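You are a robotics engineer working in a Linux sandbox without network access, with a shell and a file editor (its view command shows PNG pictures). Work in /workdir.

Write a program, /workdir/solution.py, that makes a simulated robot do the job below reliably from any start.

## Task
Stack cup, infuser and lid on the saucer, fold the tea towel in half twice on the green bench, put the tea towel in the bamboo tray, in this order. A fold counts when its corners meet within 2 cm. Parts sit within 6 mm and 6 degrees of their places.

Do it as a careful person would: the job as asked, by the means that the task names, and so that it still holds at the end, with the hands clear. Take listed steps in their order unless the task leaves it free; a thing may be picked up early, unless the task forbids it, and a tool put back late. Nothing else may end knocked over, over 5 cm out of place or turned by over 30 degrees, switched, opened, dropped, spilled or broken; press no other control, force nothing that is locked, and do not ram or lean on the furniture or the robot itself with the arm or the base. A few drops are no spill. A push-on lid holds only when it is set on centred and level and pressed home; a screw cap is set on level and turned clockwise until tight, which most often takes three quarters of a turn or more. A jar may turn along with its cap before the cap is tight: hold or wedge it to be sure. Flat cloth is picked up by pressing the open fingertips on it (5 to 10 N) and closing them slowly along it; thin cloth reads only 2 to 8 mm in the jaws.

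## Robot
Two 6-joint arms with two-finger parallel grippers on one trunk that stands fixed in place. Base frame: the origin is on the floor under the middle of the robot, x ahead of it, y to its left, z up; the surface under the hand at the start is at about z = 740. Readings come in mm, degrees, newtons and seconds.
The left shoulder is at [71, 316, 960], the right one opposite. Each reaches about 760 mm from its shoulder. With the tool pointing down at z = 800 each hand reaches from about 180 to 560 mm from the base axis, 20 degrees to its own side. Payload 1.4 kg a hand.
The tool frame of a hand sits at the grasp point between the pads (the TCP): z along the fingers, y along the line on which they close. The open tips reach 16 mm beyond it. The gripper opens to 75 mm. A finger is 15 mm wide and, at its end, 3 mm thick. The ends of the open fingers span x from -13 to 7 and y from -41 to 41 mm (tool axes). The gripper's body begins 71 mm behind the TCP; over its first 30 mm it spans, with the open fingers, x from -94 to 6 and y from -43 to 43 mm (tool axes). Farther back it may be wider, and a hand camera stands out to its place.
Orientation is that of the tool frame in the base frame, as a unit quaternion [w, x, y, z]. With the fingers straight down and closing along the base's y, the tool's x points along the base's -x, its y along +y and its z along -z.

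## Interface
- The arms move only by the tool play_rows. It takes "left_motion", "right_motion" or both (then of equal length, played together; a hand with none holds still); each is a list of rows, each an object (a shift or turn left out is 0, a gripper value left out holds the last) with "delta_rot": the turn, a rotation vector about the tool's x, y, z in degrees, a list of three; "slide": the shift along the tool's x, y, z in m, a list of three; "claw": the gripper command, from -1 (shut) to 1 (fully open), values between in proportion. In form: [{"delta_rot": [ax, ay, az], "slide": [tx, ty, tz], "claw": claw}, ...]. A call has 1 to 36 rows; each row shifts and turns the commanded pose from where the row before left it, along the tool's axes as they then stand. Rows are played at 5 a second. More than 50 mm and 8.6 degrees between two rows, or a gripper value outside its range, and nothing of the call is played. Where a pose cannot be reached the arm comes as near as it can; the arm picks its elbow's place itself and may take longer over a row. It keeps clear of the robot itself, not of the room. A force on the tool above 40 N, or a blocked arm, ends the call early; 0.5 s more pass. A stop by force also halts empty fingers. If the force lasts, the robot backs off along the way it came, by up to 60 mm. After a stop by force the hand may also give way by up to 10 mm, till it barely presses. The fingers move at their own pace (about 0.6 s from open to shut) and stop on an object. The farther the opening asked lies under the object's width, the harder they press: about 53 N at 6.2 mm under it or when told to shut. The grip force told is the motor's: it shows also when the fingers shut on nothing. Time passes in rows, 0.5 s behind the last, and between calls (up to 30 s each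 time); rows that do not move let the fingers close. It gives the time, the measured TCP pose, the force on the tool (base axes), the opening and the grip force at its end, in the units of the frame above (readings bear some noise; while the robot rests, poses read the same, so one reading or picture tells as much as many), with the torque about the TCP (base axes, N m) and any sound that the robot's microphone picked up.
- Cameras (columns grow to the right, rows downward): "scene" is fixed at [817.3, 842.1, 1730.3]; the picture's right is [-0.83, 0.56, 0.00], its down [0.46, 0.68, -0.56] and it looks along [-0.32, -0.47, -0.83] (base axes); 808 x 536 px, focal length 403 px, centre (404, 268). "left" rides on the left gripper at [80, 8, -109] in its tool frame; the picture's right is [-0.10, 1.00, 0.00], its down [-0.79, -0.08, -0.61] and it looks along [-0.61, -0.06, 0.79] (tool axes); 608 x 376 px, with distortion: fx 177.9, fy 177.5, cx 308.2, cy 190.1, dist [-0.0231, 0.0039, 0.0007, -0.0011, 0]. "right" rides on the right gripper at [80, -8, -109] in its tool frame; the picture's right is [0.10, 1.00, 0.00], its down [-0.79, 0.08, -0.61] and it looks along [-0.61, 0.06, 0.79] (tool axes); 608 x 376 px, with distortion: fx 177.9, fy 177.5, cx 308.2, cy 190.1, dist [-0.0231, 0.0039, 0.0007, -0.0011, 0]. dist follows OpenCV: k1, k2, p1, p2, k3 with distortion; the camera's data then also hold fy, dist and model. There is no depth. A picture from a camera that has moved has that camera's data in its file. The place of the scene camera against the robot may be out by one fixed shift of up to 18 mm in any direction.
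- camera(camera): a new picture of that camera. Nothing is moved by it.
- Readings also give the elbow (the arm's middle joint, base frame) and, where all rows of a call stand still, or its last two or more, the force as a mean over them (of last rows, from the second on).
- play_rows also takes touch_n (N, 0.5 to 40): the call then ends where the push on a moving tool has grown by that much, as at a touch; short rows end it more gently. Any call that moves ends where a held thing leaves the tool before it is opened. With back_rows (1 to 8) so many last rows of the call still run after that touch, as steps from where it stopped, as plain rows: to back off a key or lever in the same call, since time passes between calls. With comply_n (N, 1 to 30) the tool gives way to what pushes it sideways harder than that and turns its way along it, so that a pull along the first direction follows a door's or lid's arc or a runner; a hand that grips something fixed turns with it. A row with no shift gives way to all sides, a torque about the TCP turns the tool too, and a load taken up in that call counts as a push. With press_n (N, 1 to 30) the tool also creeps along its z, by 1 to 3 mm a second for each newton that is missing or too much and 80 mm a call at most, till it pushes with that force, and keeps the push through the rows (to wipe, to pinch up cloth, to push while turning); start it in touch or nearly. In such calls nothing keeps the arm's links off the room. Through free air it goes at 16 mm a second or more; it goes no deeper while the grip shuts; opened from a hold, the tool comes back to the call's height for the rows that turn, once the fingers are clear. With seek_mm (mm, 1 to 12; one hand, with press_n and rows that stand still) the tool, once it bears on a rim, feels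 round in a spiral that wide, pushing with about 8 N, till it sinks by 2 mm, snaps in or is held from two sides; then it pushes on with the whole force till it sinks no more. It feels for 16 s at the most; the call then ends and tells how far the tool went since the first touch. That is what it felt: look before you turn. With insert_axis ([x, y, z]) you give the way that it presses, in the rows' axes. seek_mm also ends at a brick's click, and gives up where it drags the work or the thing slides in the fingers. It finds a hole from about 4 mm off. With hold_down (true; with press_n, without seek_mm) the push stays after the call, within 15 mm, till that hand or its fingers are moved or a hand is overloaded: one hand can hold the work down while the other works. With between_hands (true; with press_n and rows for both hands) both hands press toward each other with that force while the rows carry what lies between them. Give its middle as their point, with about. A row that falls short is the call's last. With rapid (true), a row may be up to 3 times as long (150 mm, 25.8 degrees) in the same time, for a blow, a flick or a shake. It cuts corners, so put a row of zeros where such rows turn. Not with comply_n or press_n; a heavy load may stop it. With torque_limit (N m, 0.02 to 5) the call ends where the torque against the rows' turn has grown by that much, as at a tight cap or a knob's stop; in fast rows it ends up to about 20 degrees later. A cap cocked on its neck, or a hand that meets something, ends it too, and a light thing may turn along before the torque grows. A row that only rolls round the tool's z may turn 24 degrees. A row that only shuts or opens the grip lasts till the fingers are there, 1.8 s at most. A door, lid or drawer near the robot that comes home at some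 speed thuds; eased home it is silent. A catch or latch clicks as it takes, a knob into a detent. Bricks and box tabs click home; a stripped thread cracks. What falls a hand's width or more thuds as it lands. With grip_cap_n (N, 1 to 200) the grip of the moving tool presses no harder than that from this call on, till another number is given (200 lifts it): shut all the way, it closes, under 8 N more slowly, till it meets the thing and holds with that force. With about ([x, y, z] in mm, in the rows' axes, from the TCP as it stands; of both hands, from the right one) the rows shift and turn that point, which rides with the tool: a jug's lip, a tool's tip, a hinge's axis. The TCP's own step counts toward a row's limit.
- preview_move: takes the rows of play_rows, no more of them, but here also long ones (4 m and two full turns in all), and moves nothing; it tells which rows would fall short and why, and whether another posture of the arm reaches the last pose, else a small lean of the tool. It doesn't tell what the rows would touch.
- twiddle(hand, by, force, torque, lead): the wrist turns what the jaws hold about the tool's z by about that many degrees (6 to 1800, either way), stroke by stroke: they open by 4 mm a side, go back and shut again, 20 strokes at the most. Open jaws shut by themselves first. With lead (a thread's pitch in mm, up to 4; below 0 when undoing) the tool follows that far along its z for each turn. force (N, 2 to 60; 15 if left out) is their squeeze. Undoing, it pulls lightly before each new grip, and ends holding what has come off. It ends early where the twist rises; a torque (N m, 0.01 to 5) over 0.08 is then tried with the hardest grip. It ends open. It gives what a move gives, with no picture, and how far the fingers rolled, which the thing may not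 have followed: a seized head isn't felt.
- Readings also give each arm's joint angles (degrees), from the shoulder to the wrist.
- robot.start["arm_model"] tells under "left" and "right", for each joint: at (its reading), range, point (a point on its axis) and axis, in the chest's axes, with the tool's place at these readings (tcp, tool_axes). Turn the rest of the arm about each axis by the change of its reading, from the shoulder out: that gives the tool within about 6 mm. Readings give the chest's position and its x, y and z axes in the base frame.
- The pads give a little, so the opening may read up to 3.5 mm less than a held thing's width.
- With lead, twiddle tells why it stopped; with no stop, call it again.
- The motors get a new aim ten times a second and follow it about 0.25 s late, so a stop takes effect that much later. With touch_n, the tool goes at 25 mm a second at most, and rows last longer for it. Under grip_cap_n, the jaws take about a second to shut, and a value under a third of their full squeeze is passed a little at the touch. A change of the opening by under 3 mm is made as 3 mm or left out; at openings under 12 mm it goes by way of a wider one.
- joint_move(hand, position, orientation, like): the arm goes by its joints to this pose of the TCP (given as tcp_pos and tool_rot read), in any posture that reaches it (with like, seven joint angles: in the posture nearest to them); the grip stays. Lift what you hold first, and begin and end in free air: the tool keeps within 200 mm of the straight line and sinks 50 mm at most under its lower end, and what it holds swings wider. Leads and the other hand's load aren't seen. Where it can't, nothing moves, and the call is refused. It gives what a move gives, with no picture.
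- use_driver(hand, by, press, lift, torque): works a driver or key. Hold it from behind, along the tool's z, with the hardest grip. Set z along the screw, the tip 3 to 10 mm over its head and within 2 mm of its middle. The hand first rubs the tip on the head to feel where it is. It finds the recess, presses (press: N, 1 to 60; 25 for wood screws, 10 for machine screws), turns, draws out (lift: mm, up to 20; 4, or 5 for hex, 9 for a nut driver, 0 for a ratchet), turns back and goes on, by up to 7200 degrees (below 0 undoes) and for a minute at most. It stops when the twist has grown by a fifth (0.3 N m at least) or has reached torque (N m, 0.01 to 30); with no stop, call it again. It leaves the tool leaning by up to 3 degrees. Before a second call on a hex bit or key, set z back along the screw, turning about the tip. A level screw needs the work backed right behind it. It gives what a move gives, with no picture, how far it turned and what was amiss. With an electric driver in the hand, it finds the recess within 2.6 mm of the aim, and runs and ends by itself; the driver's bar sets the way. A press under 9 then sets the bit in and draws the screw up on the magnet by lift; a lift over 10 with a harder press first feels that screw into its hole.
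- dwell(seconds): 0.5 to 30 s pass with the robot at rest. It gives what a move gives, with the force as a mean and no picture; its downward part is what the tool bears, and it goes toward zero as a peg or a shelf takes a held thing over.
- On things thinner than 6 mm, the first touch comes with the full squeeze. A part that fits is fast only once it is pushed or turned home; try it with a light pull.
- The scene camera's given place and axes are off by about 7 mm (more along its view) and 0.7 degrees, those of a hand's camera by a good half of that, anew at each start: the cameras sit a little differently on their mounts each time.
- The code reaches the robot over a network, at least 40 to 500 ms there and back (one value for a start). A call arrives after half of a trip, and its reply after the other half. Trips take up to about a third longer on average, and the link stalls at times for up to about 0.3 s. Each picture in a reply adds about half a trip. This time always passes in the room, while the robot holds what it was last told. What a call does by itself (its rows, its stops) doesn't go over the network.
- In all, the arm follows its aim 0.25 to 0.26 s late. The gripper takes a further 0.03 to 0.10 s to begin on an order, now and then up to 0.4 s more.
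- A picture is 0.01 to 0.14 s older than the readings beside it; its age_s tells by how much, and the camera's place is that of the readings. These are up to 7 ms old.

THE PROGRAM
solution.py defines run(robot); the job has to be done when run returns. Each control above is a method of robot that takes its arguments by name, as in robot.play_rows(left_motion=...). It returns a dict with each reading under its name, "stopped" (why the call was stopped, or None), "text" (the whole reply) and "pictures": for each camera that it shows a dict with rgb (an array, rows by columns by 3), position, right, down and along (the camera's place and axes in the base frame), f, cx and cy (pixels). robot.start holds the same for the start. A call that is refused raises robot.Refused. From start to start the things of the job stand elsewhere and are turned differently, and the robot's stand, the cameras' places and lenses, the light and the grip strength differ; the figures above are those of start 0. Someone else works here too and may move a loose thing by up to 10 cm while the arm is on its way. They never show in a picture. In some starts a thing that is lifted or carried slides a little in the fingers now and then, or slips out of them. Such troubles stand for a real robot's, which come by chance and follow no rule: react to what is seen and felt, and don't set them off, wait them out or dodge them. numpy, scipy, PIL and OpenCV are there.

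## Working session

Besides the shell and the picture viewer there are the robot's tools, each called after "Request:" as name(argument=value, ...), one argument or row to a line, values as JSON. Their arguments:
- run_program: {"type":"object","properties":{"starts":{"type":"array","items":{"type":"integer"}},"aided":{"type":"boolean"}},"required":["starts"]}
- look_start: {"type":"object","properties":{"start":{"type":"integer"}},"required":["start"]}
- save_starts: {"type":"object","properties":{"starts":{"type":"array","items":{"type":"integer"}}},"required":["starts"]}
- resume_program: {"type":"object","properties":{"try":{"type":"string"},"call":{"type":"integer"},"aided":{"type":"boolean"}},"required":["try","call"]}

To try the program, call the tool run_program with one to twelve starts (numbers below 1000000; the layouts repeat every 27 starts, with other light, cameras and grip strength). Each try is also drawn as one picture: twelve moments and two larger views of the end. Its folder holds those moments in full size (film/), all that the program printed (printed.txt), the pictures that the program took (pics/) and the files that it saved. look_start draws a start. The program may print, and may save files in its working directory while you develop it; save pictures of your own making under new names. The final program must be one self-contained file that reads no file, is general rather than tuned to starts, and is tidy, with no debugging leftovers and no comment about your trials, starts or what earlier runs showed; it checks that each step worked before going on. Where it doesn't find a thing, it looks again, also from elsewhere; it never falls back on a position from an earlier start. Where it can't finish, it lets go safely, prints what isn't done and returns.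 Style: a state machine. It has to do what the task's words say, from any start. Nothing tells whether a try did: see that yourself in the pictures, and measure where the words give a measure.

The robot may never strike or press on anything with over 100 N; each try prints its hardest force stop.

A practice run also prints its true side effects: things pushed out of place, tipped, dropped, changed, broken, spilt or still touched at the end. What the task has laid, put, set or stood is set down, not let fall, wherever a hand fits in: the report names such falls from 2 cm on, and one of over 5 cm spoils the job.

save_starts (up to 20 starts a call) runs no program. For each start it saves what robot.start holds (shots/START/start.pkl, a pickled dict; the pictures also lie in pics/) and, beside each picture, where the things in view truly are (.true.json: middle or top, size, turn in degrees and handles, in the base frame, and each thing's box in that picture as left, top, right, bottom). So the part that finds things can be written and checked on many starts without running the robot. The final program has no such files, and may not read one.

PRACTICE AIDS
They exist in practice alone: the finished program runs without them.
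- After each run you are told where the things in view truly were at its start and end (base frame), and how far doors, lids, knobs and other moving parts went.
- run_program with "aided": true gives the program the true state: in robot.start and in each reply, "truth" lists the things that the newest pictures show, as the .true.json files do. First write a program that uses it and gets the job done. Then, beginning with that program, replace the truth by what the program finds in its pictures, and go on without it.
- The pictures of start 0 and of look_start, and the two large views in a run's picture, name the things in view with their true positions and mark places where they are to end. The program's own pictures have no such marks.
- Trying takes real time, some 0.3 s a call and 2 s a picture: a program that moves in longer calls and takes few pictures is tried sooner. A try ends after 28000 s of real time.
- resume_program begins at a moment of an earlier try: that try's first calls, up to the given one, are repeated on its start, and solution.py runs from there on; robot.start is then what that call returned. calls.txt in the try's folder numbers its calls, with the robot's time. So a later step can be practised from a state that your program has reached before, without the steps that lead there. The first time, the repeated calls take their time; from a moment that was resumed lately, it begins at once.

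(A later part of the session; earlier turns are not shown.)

```bash
cd /workdir; cat src/a_geometry.py src/e_body.py src/g_towel.py
```

```text
"""Stack a tea set on its saucer, fold a tea towel twice and lay it in the tray.

All lengths are in mm and all angles in degrees. The arms' readings are off by some degrees,
so every picture also refines a model of those errors against the edges of the bench, and all
planning is done in the corrected frame.
"""
from collections import namedtuple

import cv2
import numpy as np
from scipy.ndimage import gaussian_filter1d, map_coordinates, uniform_filter1d
from scipy.spatial.transform import Rotation

HANDS = ("left", "right")
UP = np.array([0.0, 0.0, 1.0])
BENCH_Z = 740.0
BENCH_HALF = np.array([350.0, 600.0])


# ---------------------------------------------------------------------------- geometry

def rot_x(angle):
    c, s = np.cos(np.radians(angle)), np.sin(np.radians(angle))
    return np.array([[1, 0, 0], [0, c, -s], [0, s, c]])


def rot_y(angle):
    c, s = np.cos(np.radians(angle)), np.sin(np.radians(angle))
    return np.array([[c, 0, s], [0, 1, 0], [-s, 0, c]])


def rot_z(angle):
    c, s = np.cos(np.radians(angle)), np.sin(np.radians(angle))
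    return np.array([[c, -s, 0], [s, c, 0], [0, 0, 1]])


def turn(vector):
    """Rotation matrix of a rotation vector."""
    return cv2.Rodrigues(np.radians(np.asarray(vector, float)))[0]


def turn_of(matrix):
    """Rotation vector of a rotation matrix."""
    return Rotation.from_matrix(matrix).as_rotvec(degrees=True)


def norm(vector):
    return np.linalg.norm(vector, axis=-1)


def unit(vector):
    vector = np.asarray(vector, float)
    return vector / (norm(vector)[..., None] + 1e-12)


def heading(vector):
    return np.degrees(np.arctan2(vector[1], vector[0]))


def towards(angle):
    return rot_z(angle)[:, 0]


def wrap(angle):
    return (angle + 180) % 360 - 180


def at(point, height):
    """The point that lies a given height over the bench at this place."""
    return np.array([point[0], point[1], BENCH_Z + height])


def pointing_down(yaw=0.0, tilt=0.0, lean=0.0):
    """Tool axes with the fingers down, swung forward by tilt and sideways by lean."""
    return rot_z(yaw) @ rot_y(180 - tilt) @ rot_x(lean)


class Pose(namedtuple("Pose", "p R")):
    def __matmul__(self, other):
        return Pose(self.p + self.R @ other.p, self.R @ other.R)

    def inverse(self):
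        return Pose(-self.R.T @ self.p, self.R.T)

    def apply(self, points):
        return np.asarray(points, float) @ self.R.T + self.p

    def shifted(self, shift):
        return Pose(self.p + shift, self.R)

    def nudged(self, twist):
        return Pose(self.p + twist[:3], turn(twist[3:6]) @ self.R)

    def twist_to(self, other):
        return np.r_[other.p - self.p, turn_of(other.R @ self.R.T)]


def jacobian(function, x, step=1e-3):
    value = function(x)
    columns = [(function(x + step * e) - value) / step for e in np.eye(len(x))]
    return value, np.array(columns).T


def robust_fit(residuals, start, mean, prior, scale, rounds=4):
    """Minimise Cauchy-weighted residuals under a Gaussian prior (given as information).

    Returns the optimum and the information that the residuals add there."""
    x = np.array(start, float)
    r, J = jacobian(residuals, x)
    for _ in range(rounds):
        weight = 1 / (1 + (r / scale) ** 2) / max(1.0, scale)
        information = J.T @ (J * weight[:, None])
        x = x - np.linalg.solve(information + prior, J.T @ (weight * r) + prior @ (x - mean))
        r = residuals(x)
    return x, information


# ---------------------------------------------------------------------------- the arms

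SIDE = {"left": 1.0, "right": -1.0}
SHOULDER = {hand: np.array([60.0, 300.0 * side, 960.0]) for hand, side in SIDE.items()}
UPPER_ARM, FOREARM, WRIST = 264.0, np.array([-60.0, 0.0, 245.0]), 74.0
TOOL = np.array([44.0, 0.0, 166.3])
JOINT_LOW = np.array([-148.0, -88.0, 2.0, -88.0, 2.0, -118.0])
JOINT_HIGH = np.array([173.0, 118.0, 175.0, 88.0, 178.0, 118.0])
TIP = 16.0
FULL_OPENING = 75.0
CAMERA_MOUNT = {
    hand: Pose(np.array([80.0, 7.9 * side, -109.5]),
               rot_z(-90 + 5.6 * side) @ rot_x(37.76) @ rot_z(179.9))
    for hand, side in SIDE.items()}
FINGER_BALLS = np.array([[-2, 2, 8, 8], [-9, 4, -12, 15], [-18, 10, -36, 22], [-26, 12, -55, 26]])
HAND_BALLS = np.array([[88, 0, -119, 20], [52, 0, -119, 12], [18, 0, -119, 14], [-44, 0, -122, 36],
                       [-20, 18, -84, 30], [-20, -18, -84, 30], [-68, 18, -84, 30],
                       [-68, -18, -84, 30]])
TOOL_BALLS = 2 * len(FINGER_BALLS) + len(HAND_BALLS)


def forward(hand, q):
    """The tool's pose and a point and axis for each joint."""
    sign = -SIDE[hand]
    R = rot_z(sign * q[0])
    p = SHOULDER[hand]
    points, axes = [p], [sign * UP]
    for link, angle in (([20.0, 0, 0], q[1]), ([0, 0, UPPER_ARM], q[2]), (FOREARM, q[3])):
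        p, R = p + R @ link, R @ rot_y(angle)
        points.append(p)
        axes.append(R[:, 1])
    p = p + WRIST * R[:, 2]
    R = R @ rot_x(sign * (q[4] - 90))
    points += [p, p]
    axes += [sign * R[:, 0], sign * R[:, 2]]
    R = R @ rot_z(sign * q[5])
    return Pose(p + R @ TOOL, R), np.array(points), np.array(axes)


def inverse(hand, pose):
    """Joint angles for a tool pose, and by how far the pose lies beyond the arm's length."""
    sign = -SIDE[hand]
    wrist = pose.p - pose.R @ TOOL - SHOULDER[hand]
    azimuth = heading(wrist)
    A = rot_z(-azimuth) @ pose.R
    swing = np.degrees(np.arcsin(np.clip(-A[1, 2], -1, 1)))
    pitch = np.degrees(np.arctan2(A[0, 2], A[2, 2])) % 360
    roll = heading(((rot_y(pitch) @ rot_x(swing)).T @ A)[:, 0])
    out = norm(wrist[:2]) - 20 - WRIST * np.sin(np.radians(pitch))
    rise = wrist[2] - WRIST * np.cos(np.radians(pitch))
    fore, span = norm(FOREARM), np.hypot(out, rise)
    cosine = (span ** 2 - UPPER_ARM ** 2 - fore ** 2) / (2 * UPPER_ARM * fore)
    bend = np.arccos(np.clip(cosine, -1, 1))
    shoulder = np.degrees(np.arctan2(out, rise)
                          - np.arctan2(fore * np.sin(bend), UPPER_ARM + fore * np.cos(bend)))
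    elbow = np.degrees(bend + np.arctan2(-FOREARM[0], FOREARM[2]))
    q = [sign * azimuth, shoulder, elbow, pitch - shoulder - elbow, 90 + sign * swing, sign * roll]
    return np.array(q), span - UPPER_ARM - fore


def in_reach(hand, pose, spare=12.0):
    """Whether the arm can take this pose with some length, and a few degrees, to spare."""
    q, beyond = inverse(hand, pose)
    return beyond < -spare and (q > JOINT_LOW + 6).all() and (q < JOINT_HIGH - 6).all()


def bearing(hand, point):
    return heading(point[:2] - SHOULDER[hand][:2])


def balls(hand, pose, opening):
    """Balls (x, y, z, radius) that cover the fingers, the hand and the arm, in this order."""
    _, points, axes = forward(hand, inverse(hand, pose)[0])
    finger = FINGER_BALLS + [0, opening / 2, 0, 0]
    local = np.vstack([finger, finger * [1, -1, 1, 1], HAND_BALLS])
    steps = np.linspace(0, 1, 5)[:, None]
    arm = np.vstack([points[4] + 70 * SIDE[hand] * axes[4], points[4],
                     points[3] + steps * (points[2] - points[3]),
                     points[2] + steps * (points[1] - points[2])])
    radii = np.r_[local[:, 3], 38, 40, 45, 45, 50, 60, 60, 60, 45, 42, 42, 45]
    return np.c_[np.vstack([pose.apply(local[:, :3]), arm]), radii]


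def gravity_torques(hand, q):
    """What the links' weight asks of the four middle joints, in N m."""
    tool, points, axes = forward(hand, q)
    centres = np.array([*((points[1:4] + points[2:5]) / 2), points[4] + 54 * tool.R[:, 2]])
    weights = 9.81e-3 * np.array([1.24, 0.85, 0.46, 1.1])
    arms = np.array([weights[j:] @ (centres[j:] - points[j + 1]) for j in range(4)])
    return arms[:, 0] * axes[1:5, 1] - arms[:, 1] * axes[1:5, 0]


# ---------------------------------------------------------------------------- moving and looking

ROW_TIME = 0.2
ROWS_PER_CALL = 36
JOINT_SPEED = 55.0


class Trouble(Exception):
    """A step did not go as planned."""


class Block(namedtuple("Block", "middle half rounding top")):
    """Something to keep clear of: a box with rounded sides that reaches up to a height."""

    def gaps(self, some):
        aside = norm(np.maximum(abs(some[:, :2] - self.middle[:2]) - self.half, 0)) - self.rounding
        above = some[:, 2] - self.top
        outside = np.hypot(np.maximum(aside, 0), np.maximum(above, 0))
        return outside + np.minimum(np.maximum(aside, above), 0) - some[:, 3]


BENCH_BLOCK = Block(np.zeros(2), 5000.0, 0.0, BENCH_Z)
TRUNK_BLOCKS = [Block(BEAM.mean(0), np.ptp(BEAM, axis=0)[:2] / 2, 0.0, BEAM[:, 2].max()),
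                *(Block(SHOULDER[hand], 0.0, 52.0, 1000.0) for hand in HANDS)]


def room_for(hand, pose, opening, blocks, fingers=True):
    """How far the hand and its wrist keep from the trunk and from these blocks."""
    some = balls(hand, pose, opening)[0 if fingers else 2 * len(FINGER_BALLS):TOOL_BALLS + 3]
    return min(block.gaps(some).min() for block in blocks + TRUNK_BLOCKS)


def room_between(left, right):
    """How far the arms keep from each other with their tools at these poses."""
    some, others = balls("left", left, 0.0)[:, None], balls("right", right, 0.0)
    return (norm(some[..., :3] - others[:, :3]) - some[..., 3] - others[:, 3]).min()


def swing(hand, start, goal, arch, count):
    """Poses on the way from start to goal by the joints, with the arm raised midway by arch."""
    q0, q1 = inverse(hand, start)[0], inverse(hand, goal)[0]
    path = []
    for t in np.linspace(0, 1, count + 1)[1:-1]:
        lift = arch * np.sin(np.pi * t) ** 0.7 * np.array([0, -1, 0, 0.5, 0, 0])
        q = np.clip(q0 + (q1 - q0) * t + lift, JOINT_LOW + 3, JOINT_HIGH - 3)
        path.append(forward(hand, q)[0])
    return path + [goal]


def claw(opening):
    return float(np.clip(2 * opening / FULL_OPENING - 1, -1, 1))


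def row(start, end, opening=None):
    """The row that leads from one pose to the next."""
    step = start.inverse() @ end
    grip = {} if opening is None else {"claw": claw(opening)}
    return {"slide": (step.p / 1000).tolist(), "delta_rot": turn_of(step.R).tolist(), **grip}


def camera_pose(data):
    u, _, v = np.linalg.svd(np.c_[data["right"], data["down"], data["along"]])
    return Pose(np.array(data["position"], float), u @ v)


class Body:
    """Both arms and all cameras, spoken to in the corrected frame."""

    def __init__(self, robot):
        self.robot, self.state = robot, robot.start
        self.chroma = {}
        pictures = robot.start["pictures"]
        scene = Picture(pictures["scene"], camera_pose(pictures["scene"]))
        scene.hide_beam()
        self.calibration = Calibration(find_bench(scene))
        for name in ("scene",) + HANDS:
            self.develop(name, pictures[name])

    def read(self, hand):
        w, x, y, z = self.state[hand + "_tool_rot"]
        return Pose(np.array(self.state[hand + "_tcp_pos"], float),
                    Rotation.from_quat([x, y, z, w]).as_matrix())

    def pose(self, hand):
        return self.calibration.true_pose(hand, self.read(hand))

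    def opening(self, hand):
        return self.state[hand + "_width"]

    def reaches(self, hand, pose, spare=8.0):
        return in_reach(hand, pose, spare - 25) and in_reach(
            hand, self.calibration.read_pose(hand, pose), spare)

    def look(self, name):
        return self.develop(name, self.robot.camera(camera=name)["pictures"][name])

    def develop(self, name, data):
        """Make a Picture of a camera's data, and learn from it where that camera is."""
        calibration, read = self.calibration, camera_pose(data)
        if name != "scene":
            read = Pose(self.read(name).p, read.R @ CAMERA_MOUNT[name].R.T)
        pose = calibration.camera(name, read)(calibration.x[calibration.PART[name]])
        picture = Picture(data, pose, self.chroma.get(name))
        self.chroma[name] = picture.bench_chroma
        if name != "scene":
            if self.opening(name) > FULL_OPENING - 2 and not calibration.knows_mount(name):
                calibration.fit_fingers(name, picture, self.opening(name))
            picture.hide_hand(calibration.mount(name), self.opening(name))
        picture.hide_beam()
        for hand in HANDS:
            if hand != name:
                picture.hide_balls(balls(hand, self.pose(hand), self.opening(hand)))
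        calibration.fit_bench(name, read, picture)
        return picture

    def play(self, rows, **options):
        """Play rows of equal length for one hand or both. Returns why they stopped early."""
        for first in range(0, len(next(iter(rows.values()))), ROWS_PER_CALL):
            motions = {hand + "_motion": some[first:first + ROWS_PER_CALL]
                       for hand, some in rows.items()}
            self.state = self.robot.play_rows(**motions, **options)
            if self.state["stopped"]:
                return self.state["stopped"]
            if "out of reach" in self.state["text"]:
                return "out of reach"
        return None

    def reads(self, paths):
        """The paths as the arms would read them, each from where its hand stands."""
        return {hand: [self.read(hand)] + [self.calibration.read_pose(hand, pose) for pose in path]
                for hand, path in paths.items()}

    def can(self, paths):
        """Whether the robot would get through these waypoints without meeting itself."""
        motions = {hand + "_motion": [row(a, b) for a, b in zip(poses, poses[1:])]
                   for hand, poses in self.reads(paths).items()}
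        return "fall short" not in self.robot.preview_move(**motions)["text"]

    def move(self, paths, speed=200.0, spin=38.0, opening=None, **options):
        """Lead the hands through their waypoints, in step with each other."""
        reads = self.reads(paths)
        twists = {hand: np.array([a.twist_to(b) for a, b in zip(poses, poses[1:])])
                  for hand, poses in reads.items()}
        seconds = 1e-3
        for hand, poses in reads.items():
            joints = np.diff([inverse(hand, pose)[0] for pose in poses], axis=0)
            seconds = np.maximum(seconds, np.max([norm(twists[hand][:, :3]) / speed,
                                                  norm(twists[hand][:, 3:]) / spin,
                                                  abs(joints).max(1) / JOINT_SPEED], axis=0))
        clock = np.r_[0, np.cumsum(seconds)]
        ticks = np.linspace(0, clock[-1], 1 + int(np.ceil(clock[-1] / ROW_TIME)))
        progress = np.interp(ticks, clock, np.arange(len(clock)))
        legs = np.minimum(progress.astype(int), len(seconds) - 1)
        rows = {}
        for hand, poses in reads.items():
            steps = [poses[k].nudged((t - k) * twists[hand][k]) for t, k in zip(progress, legs)]
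            rows[hand] = [row(a, b, opening) for a, b in zip(steps, steps[1:])]
        return self.play(rows, **options)

    def lead(self, paths, **options):
        """Move, and take an early stop for trouble."""
        stopped = self.move(paths, **options)
        if stopped:
< truncated lines 373-425 >
...E_HEIGHT, DIAGONAL = 48.0, 7.0, -55.0
EASINGS = ((1, 0), (0.6, 0), (0.6, 15), (0.25, 15), (0, 30), (-0.5, 30), (-1, 45))
LAYING = ((1, 72, 1, 30, 0), (1, 48, 1, -2, 0.2), (0.545, 45, 0.72, 0, 0.5), (0.28, 42, 0.38, 0, 0.8),
          (0, 52, 0, 16, 1), (0, 35, 0, 7, 1), (0, 0, 0, 6, 1))
LEANS = sorted((0.4 * abs(about) + abs(across) + 1e-3 * (about ** 2 + across ** 2), about, across)
               for about in range(-60, 61, 5) for across in range(-30, 31, 5))
SKEWS = sorted((0.5 * tilt + abs(yaw), tilt, yaw) for tilt in range(0, 21, 2)
               for yaw in range(-18, 19, 3))


def on_tips(point, height, R):
    """The tool's pose with its fingertips so high over a place."""
    return Pose(at(point, height) - TIP * R[:, 2], R)


def tips(pose):
    return pose.apply([0, 0, TIP])


def raised(poses, height):
    return {hand: pose.shifted(height * UP) for hand, pose in poses.items()}


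def direct(poses):
    return {hand: [pose] for hand, pose in poses.items()}


class Folder:
    """Folds the towel with both hands: each fold is lifted by its crease and laid down."""

    def __init__(self, body, stacker):
        self.body, self.stacker = body, stacker
        self.towel = self.tray = self.size = self.grasps = None
        self.folds = 0

    @property
    def fold(self):
        return FOLDS[self.folds]

    @property
    def near_hem(self):
        """How near the towel may lie: on the bench, and with room for a hand beside the trunk."""
        return max(self.body.calibration.bench.p[0] - BENCH_HALF[0] + 15, NEAREST_HEM)

    @property
    def lane(self):
        """From where to where the bench is free between the tray and the saucer."""
        return self.tray.corners[:, 1].max(), self.stacker.where[SAUCER].p[1] - SAUCER.radius

    def blocks(self):
        if self.tray is None:
            return self.stacker.blocks()
        half = np.ptp(self.tray.corners, axis=0)[:2] / 2
        return self.stacker.blocks() + [Block(self.tray.middle, half, 0.0, BENCH_Z + TRAY_HEIGHT)]

    def look(self, *names):
        pictures = [self.body.look(name) for name in names or (*HANDS, "scene")]
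        for part, pose in self.stacker.where.items():
            part.hide(pictures, pose)
        return pictures

    def find(self, pictures):
        bench = self.body.calibration.bench
        towel = Outline.find(pictures, bench, "cloth", 1.0, "blue")
        if towel is None:
            raise Trouble("the towel is not to be seen")
        self.towel = towel
        note("towel", towel)

    def survey(self):
        """Find the towel and the tray from above."""
        bench = self.body.calibration.bench
        middle = bench.p if self.towel is None else self.towel.middle
        goals = {hand: self.reaching(hand, [310, middle[1] + 210 * SIDE[hand]], 220,
                                     pointing_down(-15 * SIDE[hand]), towards(0))
                 for hand in HANDS}
        self.body.travel(goals, self.blocks(), PINCH_OPENING)
        pictures = self.look()
        self.find(pictures)
        self.tray = Outline.find(pictures, self.body.calibration.bench, "wood", TRAY_HEIGHT)
        if self.tray is None:
            raise Trouble("the tray is not to be seen")
        note("tray", self.tray)
        if not self.folds:
            self.size = np.array([self.towel.depths.mean(), self.towel.widths.mean()])

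    def reaching(self, hand, point, height, R, axis):
        """The pose in reach that is nearest to the one wished.

        It leans about the given axis rather than across it."""
        for _, about, across in LEANS:
            pose = on_tips(point, height, turn(about * axis) @ turn(across * np.cross(axis, UP)) @ R)
            if self.body.reaches(hand, pose):
                return pose
        raise Trouble(f"a place is out of the {hand} hand's reach")

    def press(self, poses, force):
        """Set the open fingertips on the cloth. Returns the options that keep them pressed."""
        body = self.body
        body.lead(direct(raised(poses, 12)))
        body.settle(raised(poses, 10))
        body.move(direct(raised(poses, 4)), speed=40)
        down = unit(sum(-UP @ pose.R for pose in poses.values()))
        pressing = {"press_n": force, "insert_axis": down.tolist()}
        body.play({hand: [{}] * 6 for hand in poses}, **pressing)
        note("pressed", *(body.pose(hand).p - pose.p for hand, pose in poses.items()))
        return pressing

    def rise(self, height, hands=HANDS):
        self.body.move({hand: [self.body.pose(hand).shifted(height * UP)] for hand in hands})

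    def shift_needed(self):
        """How the spread towel has to move for both hands to get at its middle line."""
        towel, (right, left) = self.towel, self.lane
        shift = self.near_hem - towel.point(-1, 0)[0]
        half = np.ptp(towel.corners[:, 1]) / 2 + 10
        aside = max(0, right + half - towel.middle[1]) - max(0, towel.middle[1] + half - left)
        return np.array([shift + 8 * np.sign(shift), aside, 0.0]) * (not -35 < shift < 7)

    def slide(self, shift):
        """Draw the towel over the bench, with the fingertips pressed on its leading side."""
        body, ahead = self.body, 0.8 * np.sign(shift[0])
        for tilt in range(0, 46, 3):
            poses = {}
            for hand in HANDS:
                point = self.towel.point(ahead, 0.6 * SIDE[hand])
                poses[hand] = on_tips(point, 0, pointing_down(bearing(hand, point), tilt))
            if all(body.reaches(hand, pose.shifted(way), 20) for hand, pose in poses.items()
                   for way in (0 * UP, 50 * UP, shift, shift + 50 * UP)):
                break
        note("slide", shift, tilt)
        body.travel(raised(poses, 50), self.blocks(), PINCH_OPENING)
        pressing = self.press(poses, FOLDS[0].press)
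        apart = {hand: [0, 7 * SIDE[hand], 0] for hand in HANDS}
        body.move({hand: [body.pose(hand).shifted(share * (shift + apart[hand])) for share in (0.5, 1)]
                   for hand in HANDS}, speed=50, **pressing)
        note("slid", *(body.pose(hand).p - pose.p for hand, pose in poses.items()))
        self.rise(50)

    def pinches(self):
        """Where and how the hands take the ends of the next crease."""
        if self.folds:
            width = self.towel.widths.mean()
            return {"left": Pinch(0, 1 - 70 / width, -90, 22),
                    "right": Pinch(0, 50 / width - 1, 90, 22)}
        share = 1 - 70 / self.size[0]
        return {"left": Pinch(-share, 0, 0, 25), "right": Pinch(share, 0, 0, 32)}

    def pinch_pose(self, hand, pinch):
        """The pose in reach that comes nearest to a pinch."""
        point = self.towel.point(pinch.ahead, pinch.left)
        for _, tilt, yaw in SKEWS:
            pose = on_tips(point, 0, pointing_down(self.towel.yaw + pinch.yaw + yaw, pinch.tilt + tilt))
            if self.body.reaches(hand, pose):
                note("skew", hand, tilt, yaw)
                return pose
        raise Trouble(f"the towel is out of the {hand} hand's reach")

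    def laying(self, poses, trailing, outward):
        """The hands' ways from a pinch: up till the towel hangs free, then down in an arc that
        lays both its halves out, and on a little to draw them taut."""
        fold, (right, left) = self.fold, self.lane
        hang = abs(fold.way[:2]) @ self.size / 2 - 19
        middle = sum(map(tips, poses.values())) / 2
        if self.folds:
            end = np.array([self.near_hem + (40 + hang if fold.way[0] > 0 else 20) + outward, middle[1], 0])
        else:
            spine = max(right + 36, min(SPINE_Y, left - hang - 80))
            end = np.array([self.near_hem + self.size[0] / 2 + outward, spine, 0])
        stations = [(end - (share * hang + run) * fold.way, rest * hang + height, 1, trail)
                    for share, run, rest, height, trail in LAYING]
        stations[:0] = (middle, 60, 0, 0), (0.7 * middle + 0.3 * stations[0][0], hang - 10, 0.5, 0)
        paths = {hand: [] for hand in HANDS}
        for place, height, turned, trail in stations:
            spin = rot_z(-turned * self.towel.yaw)
            axis = spin @ rot_z(self.towel.yaw) @ np.cross(UP, fold.way)
            for hand, pose in poses.items():
                offset = spin @ (tips(pose) - middle)
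                lean = turn(trail * fold.trail[hand] * (1 if hand == "right" else trailing) * axis)
                paths[hand].append(self.reaching(hand, place + offset + 1.5 * unit(offset), height,
                                                 lean @ spin @ pose.R, axis))
        return paths

    def plan_laying(self, poses, approach):
        """The first way of laying down, from the best to the easiest, that the arms get through."""
        for easing in EASINGS:
            paths = self.laying(poses, *easing)
            if self.body.can({hand: approach[hand] + paths[hand] for hand in HANDS}):
                note("easing", easing, *([np.degrees(np.arcsin(-p.R[:, 2] @ self.fold.way)) for p in paths[h]] for h in HANDS))
                return paths
        raise Trouble("the arms would be in each other's way")

    def look_again(self):
        """Take new pictures, and make sure that the towel has stayed where it was."""
        was, pictures = self.towel, self.look()
        self.find(pictures)
        if norm(self.towel.corners - was.corners).max() > 25:
            raise Trouble("the towel is not where it was")
        return pictures

    def pinch(self):
        """Pinch up both ends of the next crease, each where its own hand sees the middle."""
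        body, pinches = self.body, self.pinches()
        poses = {hand: self.pinch_pose(hand, pinches[hand]) for hand in HANDS}
        hovers = {hand: self.reaching(hand, tips(pose) + [0, 45 * SIDE[hand], 0], 85, pose.R,
                                      np.cross(UP, self.fold.way)) for hand, pose in poses.items()}
        body.travel(hovers, self.blocks(), PINCH_OPENING)
        self.plan_laying(poses, direct(poses))
        for hand, picture in zip(HANDS, self.look_again()):
            seen = self.towel.fit([picture], "cloth", 1.0, 4.0)
            poses[hand] = on_tips(seen.point(*pinches[hand][:2]), 0, poses[hand].R)
        note("aim", *map(tips, poses.values()))
        pressing = self.press(poses, self.fold.press)
        body.grip(HANDS, 0, 10.0, **pressing)
        way = rot_z(self.towel.yaw) @ self.fold.way
        drawn = self.towel.corners - 12 * np.sign((self.towel.corners - self.towel.middle) @ way)[:, None] * way
        seen = Outline(drawn).fit(self.look(), "cloth", 1.0, 12.0)
        lopsided = [2 * (tips(body.pose(hand)) - seen.point(*pinches[hand][:2])) @ way for hand in HANDS]
        note("PINCHED", [body.opening(hand) for hand in HANDS], lopsided, seen)
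        if not all(body.opening(hand) > 0.8 for hand in HANDS):
            body.grip(HANDS, PINCH_OPENING, 10.0, **pressing)
            self.rise(60)
            raise Trouble("the pinch did not take the towel")
        self.grasps = {hand: on_tips(tips(body.pose(hand)), 0, pose.R) for hand, pose in poses.items()}

    def lay(self):
        """Lift the pinched towel, lay it down folded and let go."""
        body = self.body
        paths = self.plan_laying(self.grasps, {hand: [] for hand in HANDS})
        body.lead({hand: path[:3] for hand, path in paths.items()}, speed=120)
        note("top", [body.opening(hand) for hand in HANDS])
        body.lead({hand: path[3:-2] for hand, path in paths.items()}, speed=120)
        body.lead({hand: path[-2:] for hand, path in paths.items()}, speed=70)
        note("down", *(tips(body.pose(hand)) for hand in HANDS))
        body.grip(HANDS, 26)
        body.move({hand: [body.pose(hand).shifted(6 * self.fold.way + 45 * UP)] for hand in HANDS},
                  speed=150)
        self.folds += 1

    def bite_pose(self, inner, out, R, opening):
        """The tool's pose with one fingertip on top of the towel and the other beside it."""
        lean = turn(min(20, heading([opening + 3, BITE_HEIGHT])) * np.cross(UP, out))
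        return on_tips(inner, BITE_HEIGHT, lean @ R).shifted(opening / 2 * lean @ out)

    def bite(self):
        """Take the corner where the free corners meet, so that no layer can slide.

        One fingertip pins the layers, and the other sweeps the corner up against it."""
        body, hand = self.body, "right"
        out = -towards(self.towel.yaw + DIAGONAL)
        R = pointing_down(heading(out) - 90)
        inner = self.towel.corners[3] - BITE * out
        R = self.reaching(hand, inner + BITE / 2 * out, 30, R, out).R
        aside = self.reaching("left", [400, self.towel.middle[1] + 330], 200,
                              pointing_down(-60, 15), towards(0))
        body.travel({"left": aside, hand: self.bite_pose(inner, out, R, BITE + 16).shifted(75 * UP)},
                    self.blocks(), BITE + 16)
        pictures = self.look_again()
        inner = self.towel.fit(pictures[1:2], "cloth", 5.0, 4.0).corners[3] - BITE * out
        note("bite at", inner + BITE * out, self.towel.corners[3])
        self.press({hand: self.bite_pose(inner, out, R, BITE + 16).shifted(2 * UP)}, 7)
        for _ in range(5):
            widths = np.linspace(body.opening(hand), 0, 1 + max(2, int(body.opening(hand) / 4)))
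            poses = [self.bite_pose(inner, out, R, max(width, 6)) for width in widths]
            rows = list(map(row, poses, poses[1:], widths[1:])) + [{}] * 2
            if not body.play({hand: rows}, press_n=7,
                             insert_axis=(-UP @ body.pose(hand).R).tolist()):
                break
        note("!BITTEN", body.opening(hand))
        return inner, out, R

    def put_in_tray(self, inner, out, R):
        """Lift the towel by its corner, and lay it out along the tray's diagonal."""
        body, hand = self.body, "right"
        about = wrap(self.tray.yaw - self.towel.yaw - 90)
        way = rot_z(about) @ out
        end = self.tray.middle + (norm(self.size) / 4 - 2 - BITE) * way

        def pose(point, height, turned):
            spin = rot_z(turned * about)
            return self.reaching(hand, point, height, spin @ R, spin @ np.cross(UP, out))

        lifted, over = inner - 130 * out, end - 255 * way
        body.lead({hand: [pose(inner, 60, 0), pose(inner - 50 * out, 160, 0), pose(lifted, 285, 0)]},
                  speed=120)
        note("hang", body.opening(hand))
        body.lead({hand: [pose((lifted + over) / 2, 285, 0.5), pose(over, 285, 1)]}, speed=120)
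        note("over", body.opening(hand))
        body.lead({hand: [pose(end - run * way, height, 1) for run, height in (
            (245, 245), (190, 220), (100, 160), (35, 85), (8, 35), (0, 18))]}, speed=100)
        note("!laid", body.opening(hand))
        body.grip([hand], 40, 8.0)
        last = body.pose(hand)
        body.move({hand: [last.shifted(-50 * last.R[:, 2]), last.shifted(150 * UP - 80 * way)]},
                  speed=120)
        note("!END")
```

```bash
cd /workdir; sed -n 160,206p src/e_body.py; sed -n 1,16p src/g_towel.py; cat dev/x6.py dev/xr.py dev/hooks.py dev/cloth_only.py dev/tutil.py dev/rec.py
```

```text
        return self.play(rows, **options)

    def lead(self, paths, **options):
        """Move, and take an early stop for trouble."""
        stopped = self.move(paths, **options)
        if stopped:
            raise Trouble(f"the arm stopped ({stopped})")

    def settle(self, goals, tolerance=1.0, tries=3):
        """Work off what sag and friction have left between the hands and their goals."""
        for _ in range(tries):
            off = {hand: [goal] for hand, goal in goals.items()
                   if norm(self.pose(hand).p - goal.p) > tolerance}
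            if not off or self.move(off, speed=60.0):
                return

    def way_for(self, goals, blocks):
        """Swings to these goals, in an arch that is as high as it has to be; None if there is none."""
        for arch in (0, 6, 12, 20, 30, 42):
            paths = {hand: swing(hand, self.pose(hand), goal, arch, 12)
                     for hand, goal in goals.items()}
            rooms = [[room_for(hand, pose, self.opening(hand), blocks + [BENCH_BLOCK])
                      for pose in [self.pose(hand)] + path] for hand, path in paths.items()]
            clear = all(min(room) >= min(25, room[0] - 2, room[-1] - 2) for room in rooms)
            if clear and self.can(paths):
                return paths
        return None

    def travel(self, goals, blocks, opening=None):
        """Swing empty hands to their goals: together if they can, else one after the other."""
        for hands in [list(goals)] + [[hand] for hand in goals if len(goals) > 1]:
            paths = self.way_for({hand: goals[hand] for hand in hands}, blocks)
            if paths:
                self.lead(paths, opening=opening)
                rest = {hand: goal for hand, goal in goals.items() if hand not in hands}
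                return rest and self.travel(rest, blocks, opening)
        raise Trouble("no free way for the arm")

    def grip(self, hands, opening, pace=12.0, **options):
        """Open or shut the fingers by so many mm a row."""
        for _ in range(5):
            count = max(2, int(max(abs(self.opening(hand) - opening) for hand in hands) / pace))
            rows = {hand: [{"claw": claw(width), "delta_rot": [0, 0, 0.02 * (-1) ** k]} for k, width
                           in enumerate(np.linspace(self.opening(hand), opening, count + 1)[1:])]
                    + [{}] * 2 for hand in hands}
            if not self.play(rows, **options):
                return


# ---------------------------------------------------------------------------- folding

Fold = namedtuple("Fold", "way press trail")
FOLDS = (Fold(towards(-90), 7.0, {"left": 20.0, "right": 6.0}),
         Fold(towards(0), 20.0, {"left": 30.0, "right": 30.0}))
Pinch = namedtuple("Pinch", "ahead left yaw tilt")
PINCH_OPENING = 48.0
NEAREST_HEM, SPINE_Y = 294.0, -105.0
TRAY_HEIGHT = 30.0
BITE, BITE_HEIGHT, DIAGONAL = 48.0, 7.0, -55.0
EASINGS = ((1, 0), (0.6, 0), (0.6, 15), (0.25, 15), (0, 30), (-0.5, 30), (-1, 45))
LAYING = ((1, 72, 1, 30, 0), (1, 48, 1, -2, 0.2), (0.545, 45, 0.72, 0, 0.5), (0.28, 42, 0.38, 0, 0.8),
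          (0, 52, 0, 16, 1), (0, 35, 0, 7, 1), (0, 0, 0, 6, 1))
LEANS = sorted((0.4 * abs(about) + abs(across) + 1e-3 * (about ** 2 + across ** 2), about, across)
from x5 import *
def run(robot): launch(robot,globals())
def half(C): return f"near{I(C[0]-C[3])} far{I(C[1]-C[2])}"
def f1(b,f,dy=17.6,spine=-130,trail=(20,6),ease=None,rel=26,run_=0):
    f.folds=0;core.SPINE_Y=spine;core.FOLDS=(core.FOLDS[0]._replace(trail=dict(zip(HANDS,trail))),core.FOLDS[1])
    pin={h:p._replace(left=2*dy/f.size[1]) for h,p in f.pinches().items()};P={h:f.pinch_pose(h,pin[h]) for h in HANDS}
    for h,p in zip(HANDS,f.look(*HANDS)): P[h]=on_tips(f.towel.fit([p],'cloth',1.0,4.0).point(*pin[h][:2]),0,P[h].R)
    pr=f.press(P,7);b.grip(HANDS,0,10,**pr);f.grasps={h:on_tips(tips(b.pose(h)),0,P[h].R) for h in HANDS};note('pinched')
    size=f.size;f.size=size+[0,2*dy];f.lay();f.size=size;print('laid',len(b.robot.log),half(peek('laid')))
    retreat(b,f);f.survey();print('surveyed',len(b.robot.log));note('surveyed')
def jaw(b,f,goal=9,F=10,inset=7,tilt=0,bal=1,rounds=1,cams=('left',),most=22,ahead=0):
    h='left'
    for _ in range(rounds):
        C=peek('before');a=unit(C[1]-C[0]);Y=np.cross(UP,a);mix=lambda i,j:(C[i]+C[j])/2+ahead*(C[j]-C[i])/2
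        B,T=at(mix(0,1),0),at(mix(3,2),0);d=B-T-goal*Y;D=min(norm(d),most);out=unit(d)
        if norm(d)<3: break
        inner=T-inset*Y;W0=D+inset/(out@Y)+6;outer=inner+W0*out;R=pointing_down(heading(out)-90,tilt)
        Q=lambda w,hh:bpose(outer+UP,-out,R,w,-hh)
        if norm(b.pose(h).p-Q(W0,.85).p)>100: b.travel({h:Q(W0,.85).shifted(50*UP)},f.blocks(),W0)
        else: b.move({h:[Q(W0,.85).shifted(30*UP)]},opening=W0)
        P={h:Q(W0,.85)};free=frees(b,P);pr=f.press(P,F);lg=level(b,P,pr,W0,free,8 if bal else 1,.45 if bal else 9);peek('pressed',*cams)
        ws=np.linspace(W0,W0-D,7);ps=[Q(w,.85) for w in ws];st=b.play({h:list(map(row,ps,ps[1:],ws[1:]))+[{}]*2},**pr);C2=peek('shifted',*cams)
        print(len(b.robot.log),half(C),'d',I(d),'W',round(W0),b.opening(h),lg,st or '','->',half(C2),'bottom moved',I((C2-C)[[0,1],:2]))
        b.move({h:[b.pose(h).shifted(30*UP)]},speed=80)
    print('after',len(b.robot.log),half(peek('after',*cams)),peek.t['top_z']);note('after')
def e3(b,f,edge=4,ins=13,F=8,tilt=28,rtilt=22,cams=('left',),lay=True,pace=10,way=1,trail=30):
    f.folds=1;core.FOLDS=(core.FOLDS[0],Fold(towards(0 if way>0 else 180),F,dict(left=trail,right=trail)))
    C0=peek('before');o=f.towel=f.towel.fit(f.look(),'cloth',1.0,10.0);Y=np.cross(UP,o.ahead);a=unit(C0[1]-C0[0])
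    B=at(C0[[0,1]].mean(0),0);wd=o.widths.mean()
    def pose(corner,yaw,tilt):
        R=pointing_down(yaw,tilt);return Pose(corner-R@FINGERTIP[0],R)
    P={'left':pose(B-edge*Y,heading(a)-90,tilt),'right':pose(o.point(0,-1)+(ins-7)*Y,o.yaw+90,rtilt)}
    b.travel(raised(P,50),f.blocks(),48);peek('hover',*cams);pr=f.press(P,F);peek('pressed',*cams);print('corner in',round((B-b.pose('left').apply(FINGERTIP[0]))@Y,1))
    b.grip(HANDS,0,pace,**pr);C=peek('pinched',*cams)
    print(len(b.robot.log),half(C0),'w',W(b),'moved bottom',I((C-C0)[[0,1],:2]),'top',I((C-C0)[[3,2],:2]))
    f.grasps={h:on_tips(tips(b.pose(h)),0,P[h].R) for h in HANDS};note('pinched')
    if lay: lay2(b,f,cams)
def seq(b,f,steps):
    for name,k in steps: globals()[name](b,f,**k)
def stations(b,f,pts,spine=-165,trail=(20,6)):
    G=f.grasps;mid=sum(map(tips,G.values()))/2;end=np.array([f.near_hem+f.size[0]/2,spine,0]);way=towards(-90);out=[]
    for s,z,turned,tr in pts:
        spin=rot_z(-turned*f.towel.yaw);axis=spin@rot_z(f.towel.yaw)@np.cross(UP,way);place=mid if s is None else end+s*way;P={}
        for (h,p),t in zip(G.items(),trail):
            off=spin@(tips(p)-mid);P[h]=f.reaching(h,place+off+1.5*unit(off),z,turn(tr*t*axis)@spin@p.R,axis)
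        out.append(P)
    return out
def slack(b,f,pts=((-235,258),(-205,228),(-185,215),(-215,200),(-200,185),(-150,150),(-80,95),(-35,40),(-20,8),(-10,8),(0,8),(10,8)),spine=-165,cams=(),speed=100,trail=(20,6),every=True):
    S=stations(b,f,[(None,60,0,0),(None,200,.5,0)]+[(s,z,1,np.clip((200-z)/160,0,1)) for s,z in pts],spine,trail)
    print([[round(np.degrees(np.arcsin(P[h].R[1,2]))) for P in S] for h in HANDS],b.can({h:[P[h] for P in S] for h in HANDS}))
    b.lead({h:[P[h] for P in S[:2]] for h in HANDS},speed=120)
    for (s,z),P in zip(pts,S[2:]):
        b.lead(direct(P),speed=speed)
        if every or z<30:
            C=peek('step',*cams);print(len(b.robot.log),s,z,'hands',I([spine-tips(b.pose(h))[1] for h in HANDS]),'bottom',I(spine-C[[0,1],1]),I(C[[0,1],2]-740),'top',I(spine-C[[3,2],1]),I(C[[3,2],2]-740),half(C))
    b.grip(HANDS,26);b.move({h:[b.pose(h).shifted(np.array([0,-6,45.]))] for h in HANDS},speed=150);f.folds=1;print('laid',len(b.robot.log),half(peek('laid',*HANDS)),peek.t['top_z']);note('laid')
def rel(b,f):
    b.grip(HANDS,26);b.move({h:[b.pose(h).shifted(np.array([0,-6,45.]))] for h in HANDS},speed=150);f.folds=1;retreat(b,f);f.survey();print('surveyed',len(b.robot.log),half(peek('laid')));note('surveyed')
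def l2(b,f,pts=((72,167,0),(48,135,.2),(120,99,.5),(80,52,.8),(50,26,1),(20,22,1),(0,6,1)),way=1,end=None,trail=30,apart=1.5,cams=(),rel=26,speed=100,show=30,dz=(0,0),skew=0):
    """pts: (run before the end, height, share of trailing lean)"""
    G=f.grasps;mid=sum(map(tips,G.values()))/2;w=towards(0 if way>0 else 180);E=np.array([end or (f.near_hem+40+137 if way>0 else f.near_hem+30),mid[1],0]);S=[]
    for s,z,turned,tr in [(None,60,0,0),(None,125,.5,0)]+[(s,z,1,t) for s,z,t in pts]:
        spin=rot_z(-turned*f.towel.yaw);axis=spin@rot_z(f.towel.yaw)@np.cross(UP,w);place=mid if s is None else E-s*w;P={}
        for (h,p),d in zip(G.items(),dz):
            off=spin@(tips(p)-mid);P[h]=f.reaching(h,place+off+apart*unit(off),z+d*(z<30),turn(tr*trail*axis)@spin@p.R,axis)
        S.append(P)
    print([[round(np.degrees(np.arcsin(-P[h].R[:,2]@w))) for P in S] for h in HANDS]);done=0
    for k,(s,z,t) in enumerate(pts):
        if z<=show or k==0:
            b.lead({h:[P[h] for P in S[done:k+3]] for h in HANDS},speed=speed if z>30 or k and pts[k-1][1]>30 else 70);done=k+3;C=peek('step',*cams);L=tips(b.pose('left'));print(len(b.robot.log),s,z,I(L[2]-740),'x',I((L-C)@w),'y',I(C[:,1]-L[1]),'z',I(C[:,2]-740))
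    b.grip(HANDS,rel);b.move({h:[b.pose(h).shifted(6*w+45*UP)] for h in HANDS},speed=150);print('off',len(b.robot.log),mis(f,peek('off',*HANDS)),peek.t['top_z']);f.folds=2;note('off')
"""Resume experiments: queue.txt lines = dict(run=..., call=..., do='function', ...)"""
import sys,pickle,glob;sys.path.insert(0,'/workdir/dev')
from core import *
import core,hooks,traceback
from rec import Rec
from hooks import I
def variant():
    import fcntl
    with open('/workdir/dev/queue.txt','r+') as f:
        fcntl.flock(f,fcntl.LOCK_EX);L=f.read().split('\n');f.seek(0);f.truncate();f.write('\n'.join(L[1:]))
    print('VARIANT',L[0]);return eval(L[0])
def restore(robot,run,call,at_=None):
    S=pickle.load(open(f'/workdir/runs/{run}/states.pkl','rb'));x,P,chroma,objs=S[max(k for k in S if k<=(at_ or call))]
    r=Rec(robot);b=r.body=Body.__new__(Body);b.robot=r;b.state=robot.start;b.chroma=chroma;r.log=[None]*call
    b.calibration=Calibration([0,0]);b.calibration.x=x;b.calibration.P=P
    s=Stacker(b);f=Folder(b,s);parts={('part',p.name):p for p in STACK}
    for o,a in zip((s,f),objs): vars(o).update({k:({parts.get(i,i):j for i,j in v.items()} if isinstance(v,dict) else v) for k,v in a.items()})
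    hooks.CTX.update(rec=r,peek=['scene'],objects=[b,s,f]);return r,b,s,f
def peek(tag,*cams):
    r=hooks.CTX['rec'];r.tag=tag
    for c in cams+('scene',): r.camera(camera=c)
    C,t=hooks.truth_corners(r);peek.t=t;return C
def launch(robot,table):
    v=variant();r,b,s,f=restore(robot,v.pop('run'),v.pop('call'),v.pop('at',None))
    try: table[v.pop('do')](b,f,**v)
    except Exception: traceback.print_exc(file=sys.stdout)
    r.save()
"""Development only: notes and truth."""
import numpy as np
CTX={}
def truth_corners(r):
    t=g=None
    for p in r.pics[::-1][:3]:
        T=p.get('truth')
        if not T: continue
        T={a['name']:a for a in (T['things'] if isinstance(T,dict) else T)}
        t=t or T.get('tea towel');g=g or T.get('green bench')
    if g: CTX['top']=np.array(g['top'],float)
    if t and 'top' in CTX: return r.body.calibration.bench.apply(np.array(t['own_corners'])-CTX['top']),t
    return None,None
def I(a): return str(np.round(np.asarray(a,float)).astype(int).tolist()).replace(' ','')
def fmt(a):
    if isinstance(a,(float,np.floating)): return f'{a:.2f}'
    if hasattr(a,'corners'): return f'{I(a.middle[:2])} yaw {a.yaw:.1f} d{I(a.depths)} w{I(a.widths)}'
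    if isinstance(a,(np.ndarray,list,tuple)):
        try: return str(np.round(np.asarray(a,float),1).tolist()).replace(' ','')
        except Exception: return str(a)
    return str(a)
def state(r,o=None):
    C,t=truth_corners(r)
    if C is None: return ''
    n=np.linalg.norm;gap=max(n(a-b) for a in C for b in C)
    if gap<120: s=f'GAP {gap:.1f} {I((C-C.mean(0)))} at {I(C.mean(0))}'
    elif n(C[0]-C[3])<120: s=f'HALF {I(C[0]-C[3])} {I(C[1]-C[2])} at {I(C[[3,2],:2])}'
    elif o is not None: s=f'err {I((o.corners-C)[:,:2])}'
    else: s=I(C)
    return f" || {s} top {t['top_z']}"
def pack(o):
    f=lambda k:('part',k.name) if hasattr(k,'seat') else k
    return {k:({f(a):b for a,b in v.items()} if isinstance(v,dict) else v) for k,v in vars(o).items() if k not in('body','stacker','folder','robot')}
def note(*a):
    r=CTX.get('rec');tag=str(a[0])
    if r is not None: r.tag=tag.lstrip('!')
    if r is not None and 'objects' in CTX:
        import copy;b,*rest=CTX['objects']
        r.states[len(r.log)]=copy.deepcopy((b.calibration.x,b.calibration.P,b.chroma,[pack(o) for o in rest]),{id(p):p for p in CTX.get('keep',())})
    if CTX.get('quiet'): return
    if r is None: return print(*map(fmt,a))
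    line=' '.join([f"[{len(r.log)} {r.last['t']:.0f}]",*map(fmt,a)])
    if tag[0]=='!' and CTX.get('peek'):
        for c in CTX['peek']: r.camera(camera=c)
        line+=state(r)
    elif tag in('towel','PINCHED'): line+=state(r,a[-1])
    open('notes.txt','a').write(line+'\n')
    if tag.isupper(): print(line if tag!='PINCHED' else ' '.join(line.split()[:5]))
import sys;sys.path.insert(0,'/workdir/dev')
from core import *
from rec import Rec
import hooks,traceback
def run(robot):
    r=Rec(robot);hooks.CTX.update(rec=r,peek=['scene']);b=r.body=Body(r);s=Stacker(b);f=Folder(b,s);hooks.CTX['objects']=[b,s,f]
    def again(step,n=3):
        for k in range(n):
            try: return step()
            except Trouble as t:
                note('TROUBLE',t)
                if k==n-1: raise
                f.survey()
    try:
        from tutil import shot,true_foot,NAMES
        import os,core;T=shot(int(os.getcwd().split('start')[-1])%27)[1]
        for n,k in NAMES.items(): s.where[getattr(core,k)]=upright(b.calibration.bench.apply(true_foot(T,n)-T['green bench']['top']))
        s.handle=T['infuser cup']['yaw']
        b.travel({h:Pose(np.array([400,300.*SIDE[h],950]),pointing_down(15*SIDE[h],28)) for h in HANDS},s.blocks(),75);f.look();f.survey()
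        for k in range(3):
            sh=f.shift_needed()
            if not sh.any(): break
            f.slide(sh);f.survey()
        for k in (0,1):
            again(f.pinch);f.lay();f.survey();note('FOLDED',f.towel,hooks.state(r))
    except Exception: traceback.print_exc(file=sys.stdout)
    r.save()
import sys,pickle,json,time;sys.path.insert(0,'/workdir/dev')
from core import *
np.set_printoptions(precision=2,suppress=True,linewidth=200)
def campose(p):
    u,_,v=np.linalg.svd(np.c_[p['right'],p['down'],p['along']]);return Pose(np.array(p['position']),u@v)
def readpose(st,h,p=None):
    R=Rotation.from_quat(st[h+'_tool_rot'],scalar_first=True).as_matrix()
    return Pose(np.array(st[h+'_tcp_pos']),R)
def shot(s):
    d=pickle.load(open(f'/workdir/shots/{s}/start.pkl','rb'));T={}
    for c in['scene','left','right']:
        T.update({x['name']:x for x in json.load(open(f'/workdir/shots/{s}/pics/000_{c}.true.json'))['things']})
    return d,T
def tr(r):
    t=r['truth'] if isinstance(r,dict) and 'truth' in r else r;t=t['things'] if isinstance(t,dict) and 'things' in t else t
    return {x['name']:x for x in t}
def grid(ims,cols,name='/tmp/a.png',k=1):
    ims=[np.clip(i,0,255).astype(np.uint8) for i in ims];h=max(i.shape[0] for i in ims);w=max(i.shape[1] for i in ims)
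    ims=[np.pad(i if i.ndim==3 else np.dstack([i]*3),((0,h-i.shape[0]),(0,w-i.shape[1]),(0,0))) for i in ims]
    while len(ims)%cols: ims.append(ims[0]*0)
    m=np.vstack([np.hstack(ims[i:i+cols]) for i in range(0,len(ims),cols)])
    if k!=1: m=cv2.resize(m,None,fx=k,fy=k,interpolation=cv2.INTER_AREA if k<1 else cv2.INTER_CUBIC)
    cv2.imwrite(name,m[...,::-1])
def dots(im,uv,col=(255,0,0),r=1):
    for u in np.reshape(uv,(-1,2)): cv2.circle(im,(int(round(np.clip(u[0],-999,9999))),int(round(np.clip(u[1],-999,9999)))),r,col,-1)
NAMES={'saucer':'SAUCER','infuser cup':'CUP','cup lid':'LID','steel infuser':'INFUSER'}
def true_foot(T,n):
    c=np.array(T[n]['centre'],float);c[2]=T[n]['foot_top_z'][0]
    return c-15*towards(T[n]['yaw']) if n=='infuser cup' else c
def replay(run):
    import glob
    d=pickle.load(open(sorted(glob.glob(f'/workdir/runs/{run}*/data.pkl'),key=len)[0],'rb'));st=d['start']
    class R:pass
    r=R();r.start=st;b=Body(r)
    for p in d['pics']:
        b.state=p['state'];yield b,p,b.develop(p['cam'],p)
def overlay(P,part,pose,k=4,half=70,reach=3,true=None):
    c=P.project(pose.apply([[0,0,part.height/2]]))[0].astype(int);o=c-half
    im=np.pad(np.clip(P.rgb*1.3,0,255).astype(np.uint8),((200,200),(200,200),(0,0)))[o[1]+200:o[1]+200+2*half,o[0]+200:o[0]+200+2*half]
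    im=cv2.resize(im,None,fx=k,fy=k,interpolation=cv2.INTER_CUBIC);f=lambda uv:(uv-o+.5)*k-.5
    dots(im,f(P.project(pose.apply(part.contour(P,pose)))),(255,255,0),1)
    if part.mouth: dots(im,f(P.project(pose.apply(rings(part.mouth,step=2)))),(255,255,0),1)
    dots(im,f(part.edges(P,pose,reach)[1]),(255,0,0),1)
    return np.ascontiguousarray(im[::-1,::-1])
"""Recorder proxy for experiments."""
import pickle,time,numpy as np
class Rec:
    def __init__(s,robot):
        s.r=robot;s.start=robot.start;s.Refused=robot.Refused;s.log=[];s.pics=[];s.last=robot.start;s.tag='';s.truth=robot.start.get('truth');s.t0=time.time();s.body=None;s.states={}
    def __getattr__(s,name):
        f=getattr(s.r,name)
        def g(**k):
            r=f(**k)
            if 'truth' in r: s.truth=r['truth']
            if 't' in r: s.last=r
            s.log.append((name,k,{a:b for a,b in r.items() if a!='pictures'},s.tag))
            if name=='camera':
                c=k['camera'];p=dict(r['pictures'][c]);p.update(cam=c,tag=s.tag,call=len(s.log),truth=r.get('truth'),state={a:b for a,b in s.last.items() if a not in('pictures','truth')})
                if s.body is not None: p['x']=s.body.calibration.x.copy();p['P']=s.body.calibration.P.copy();p['chroma']=dict(s.body.chroma)
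                s.pics.append(p)
            return r
        return g
    def things(s):
        t=s.truth;t=t['things'] if isinstance(t,dict) and 'things' in t else t
        return {x['name']:x for x in t}
    def show(s,tag,*hands):
        r=s.last;o=f"[{len(s.log)}] {tag} t={r['t']} real={time.time()-s.t0:.0f}"
        for h in hands: o+=f" | {h[0]} {s.body.pose(h).p.round(1)} F={r[h+'_wrist_force']} w={r[h+'_width']} g={r[h+'_grasp_force']}"
        print(o,r['stopped'] or '')
    def save(s): pickle.dump(s.states,open('states.pkl','wb'));pickle.dump({'log':s.log,'pics':s.pics,'start':s.start},open('data.pkl','wb'))
```

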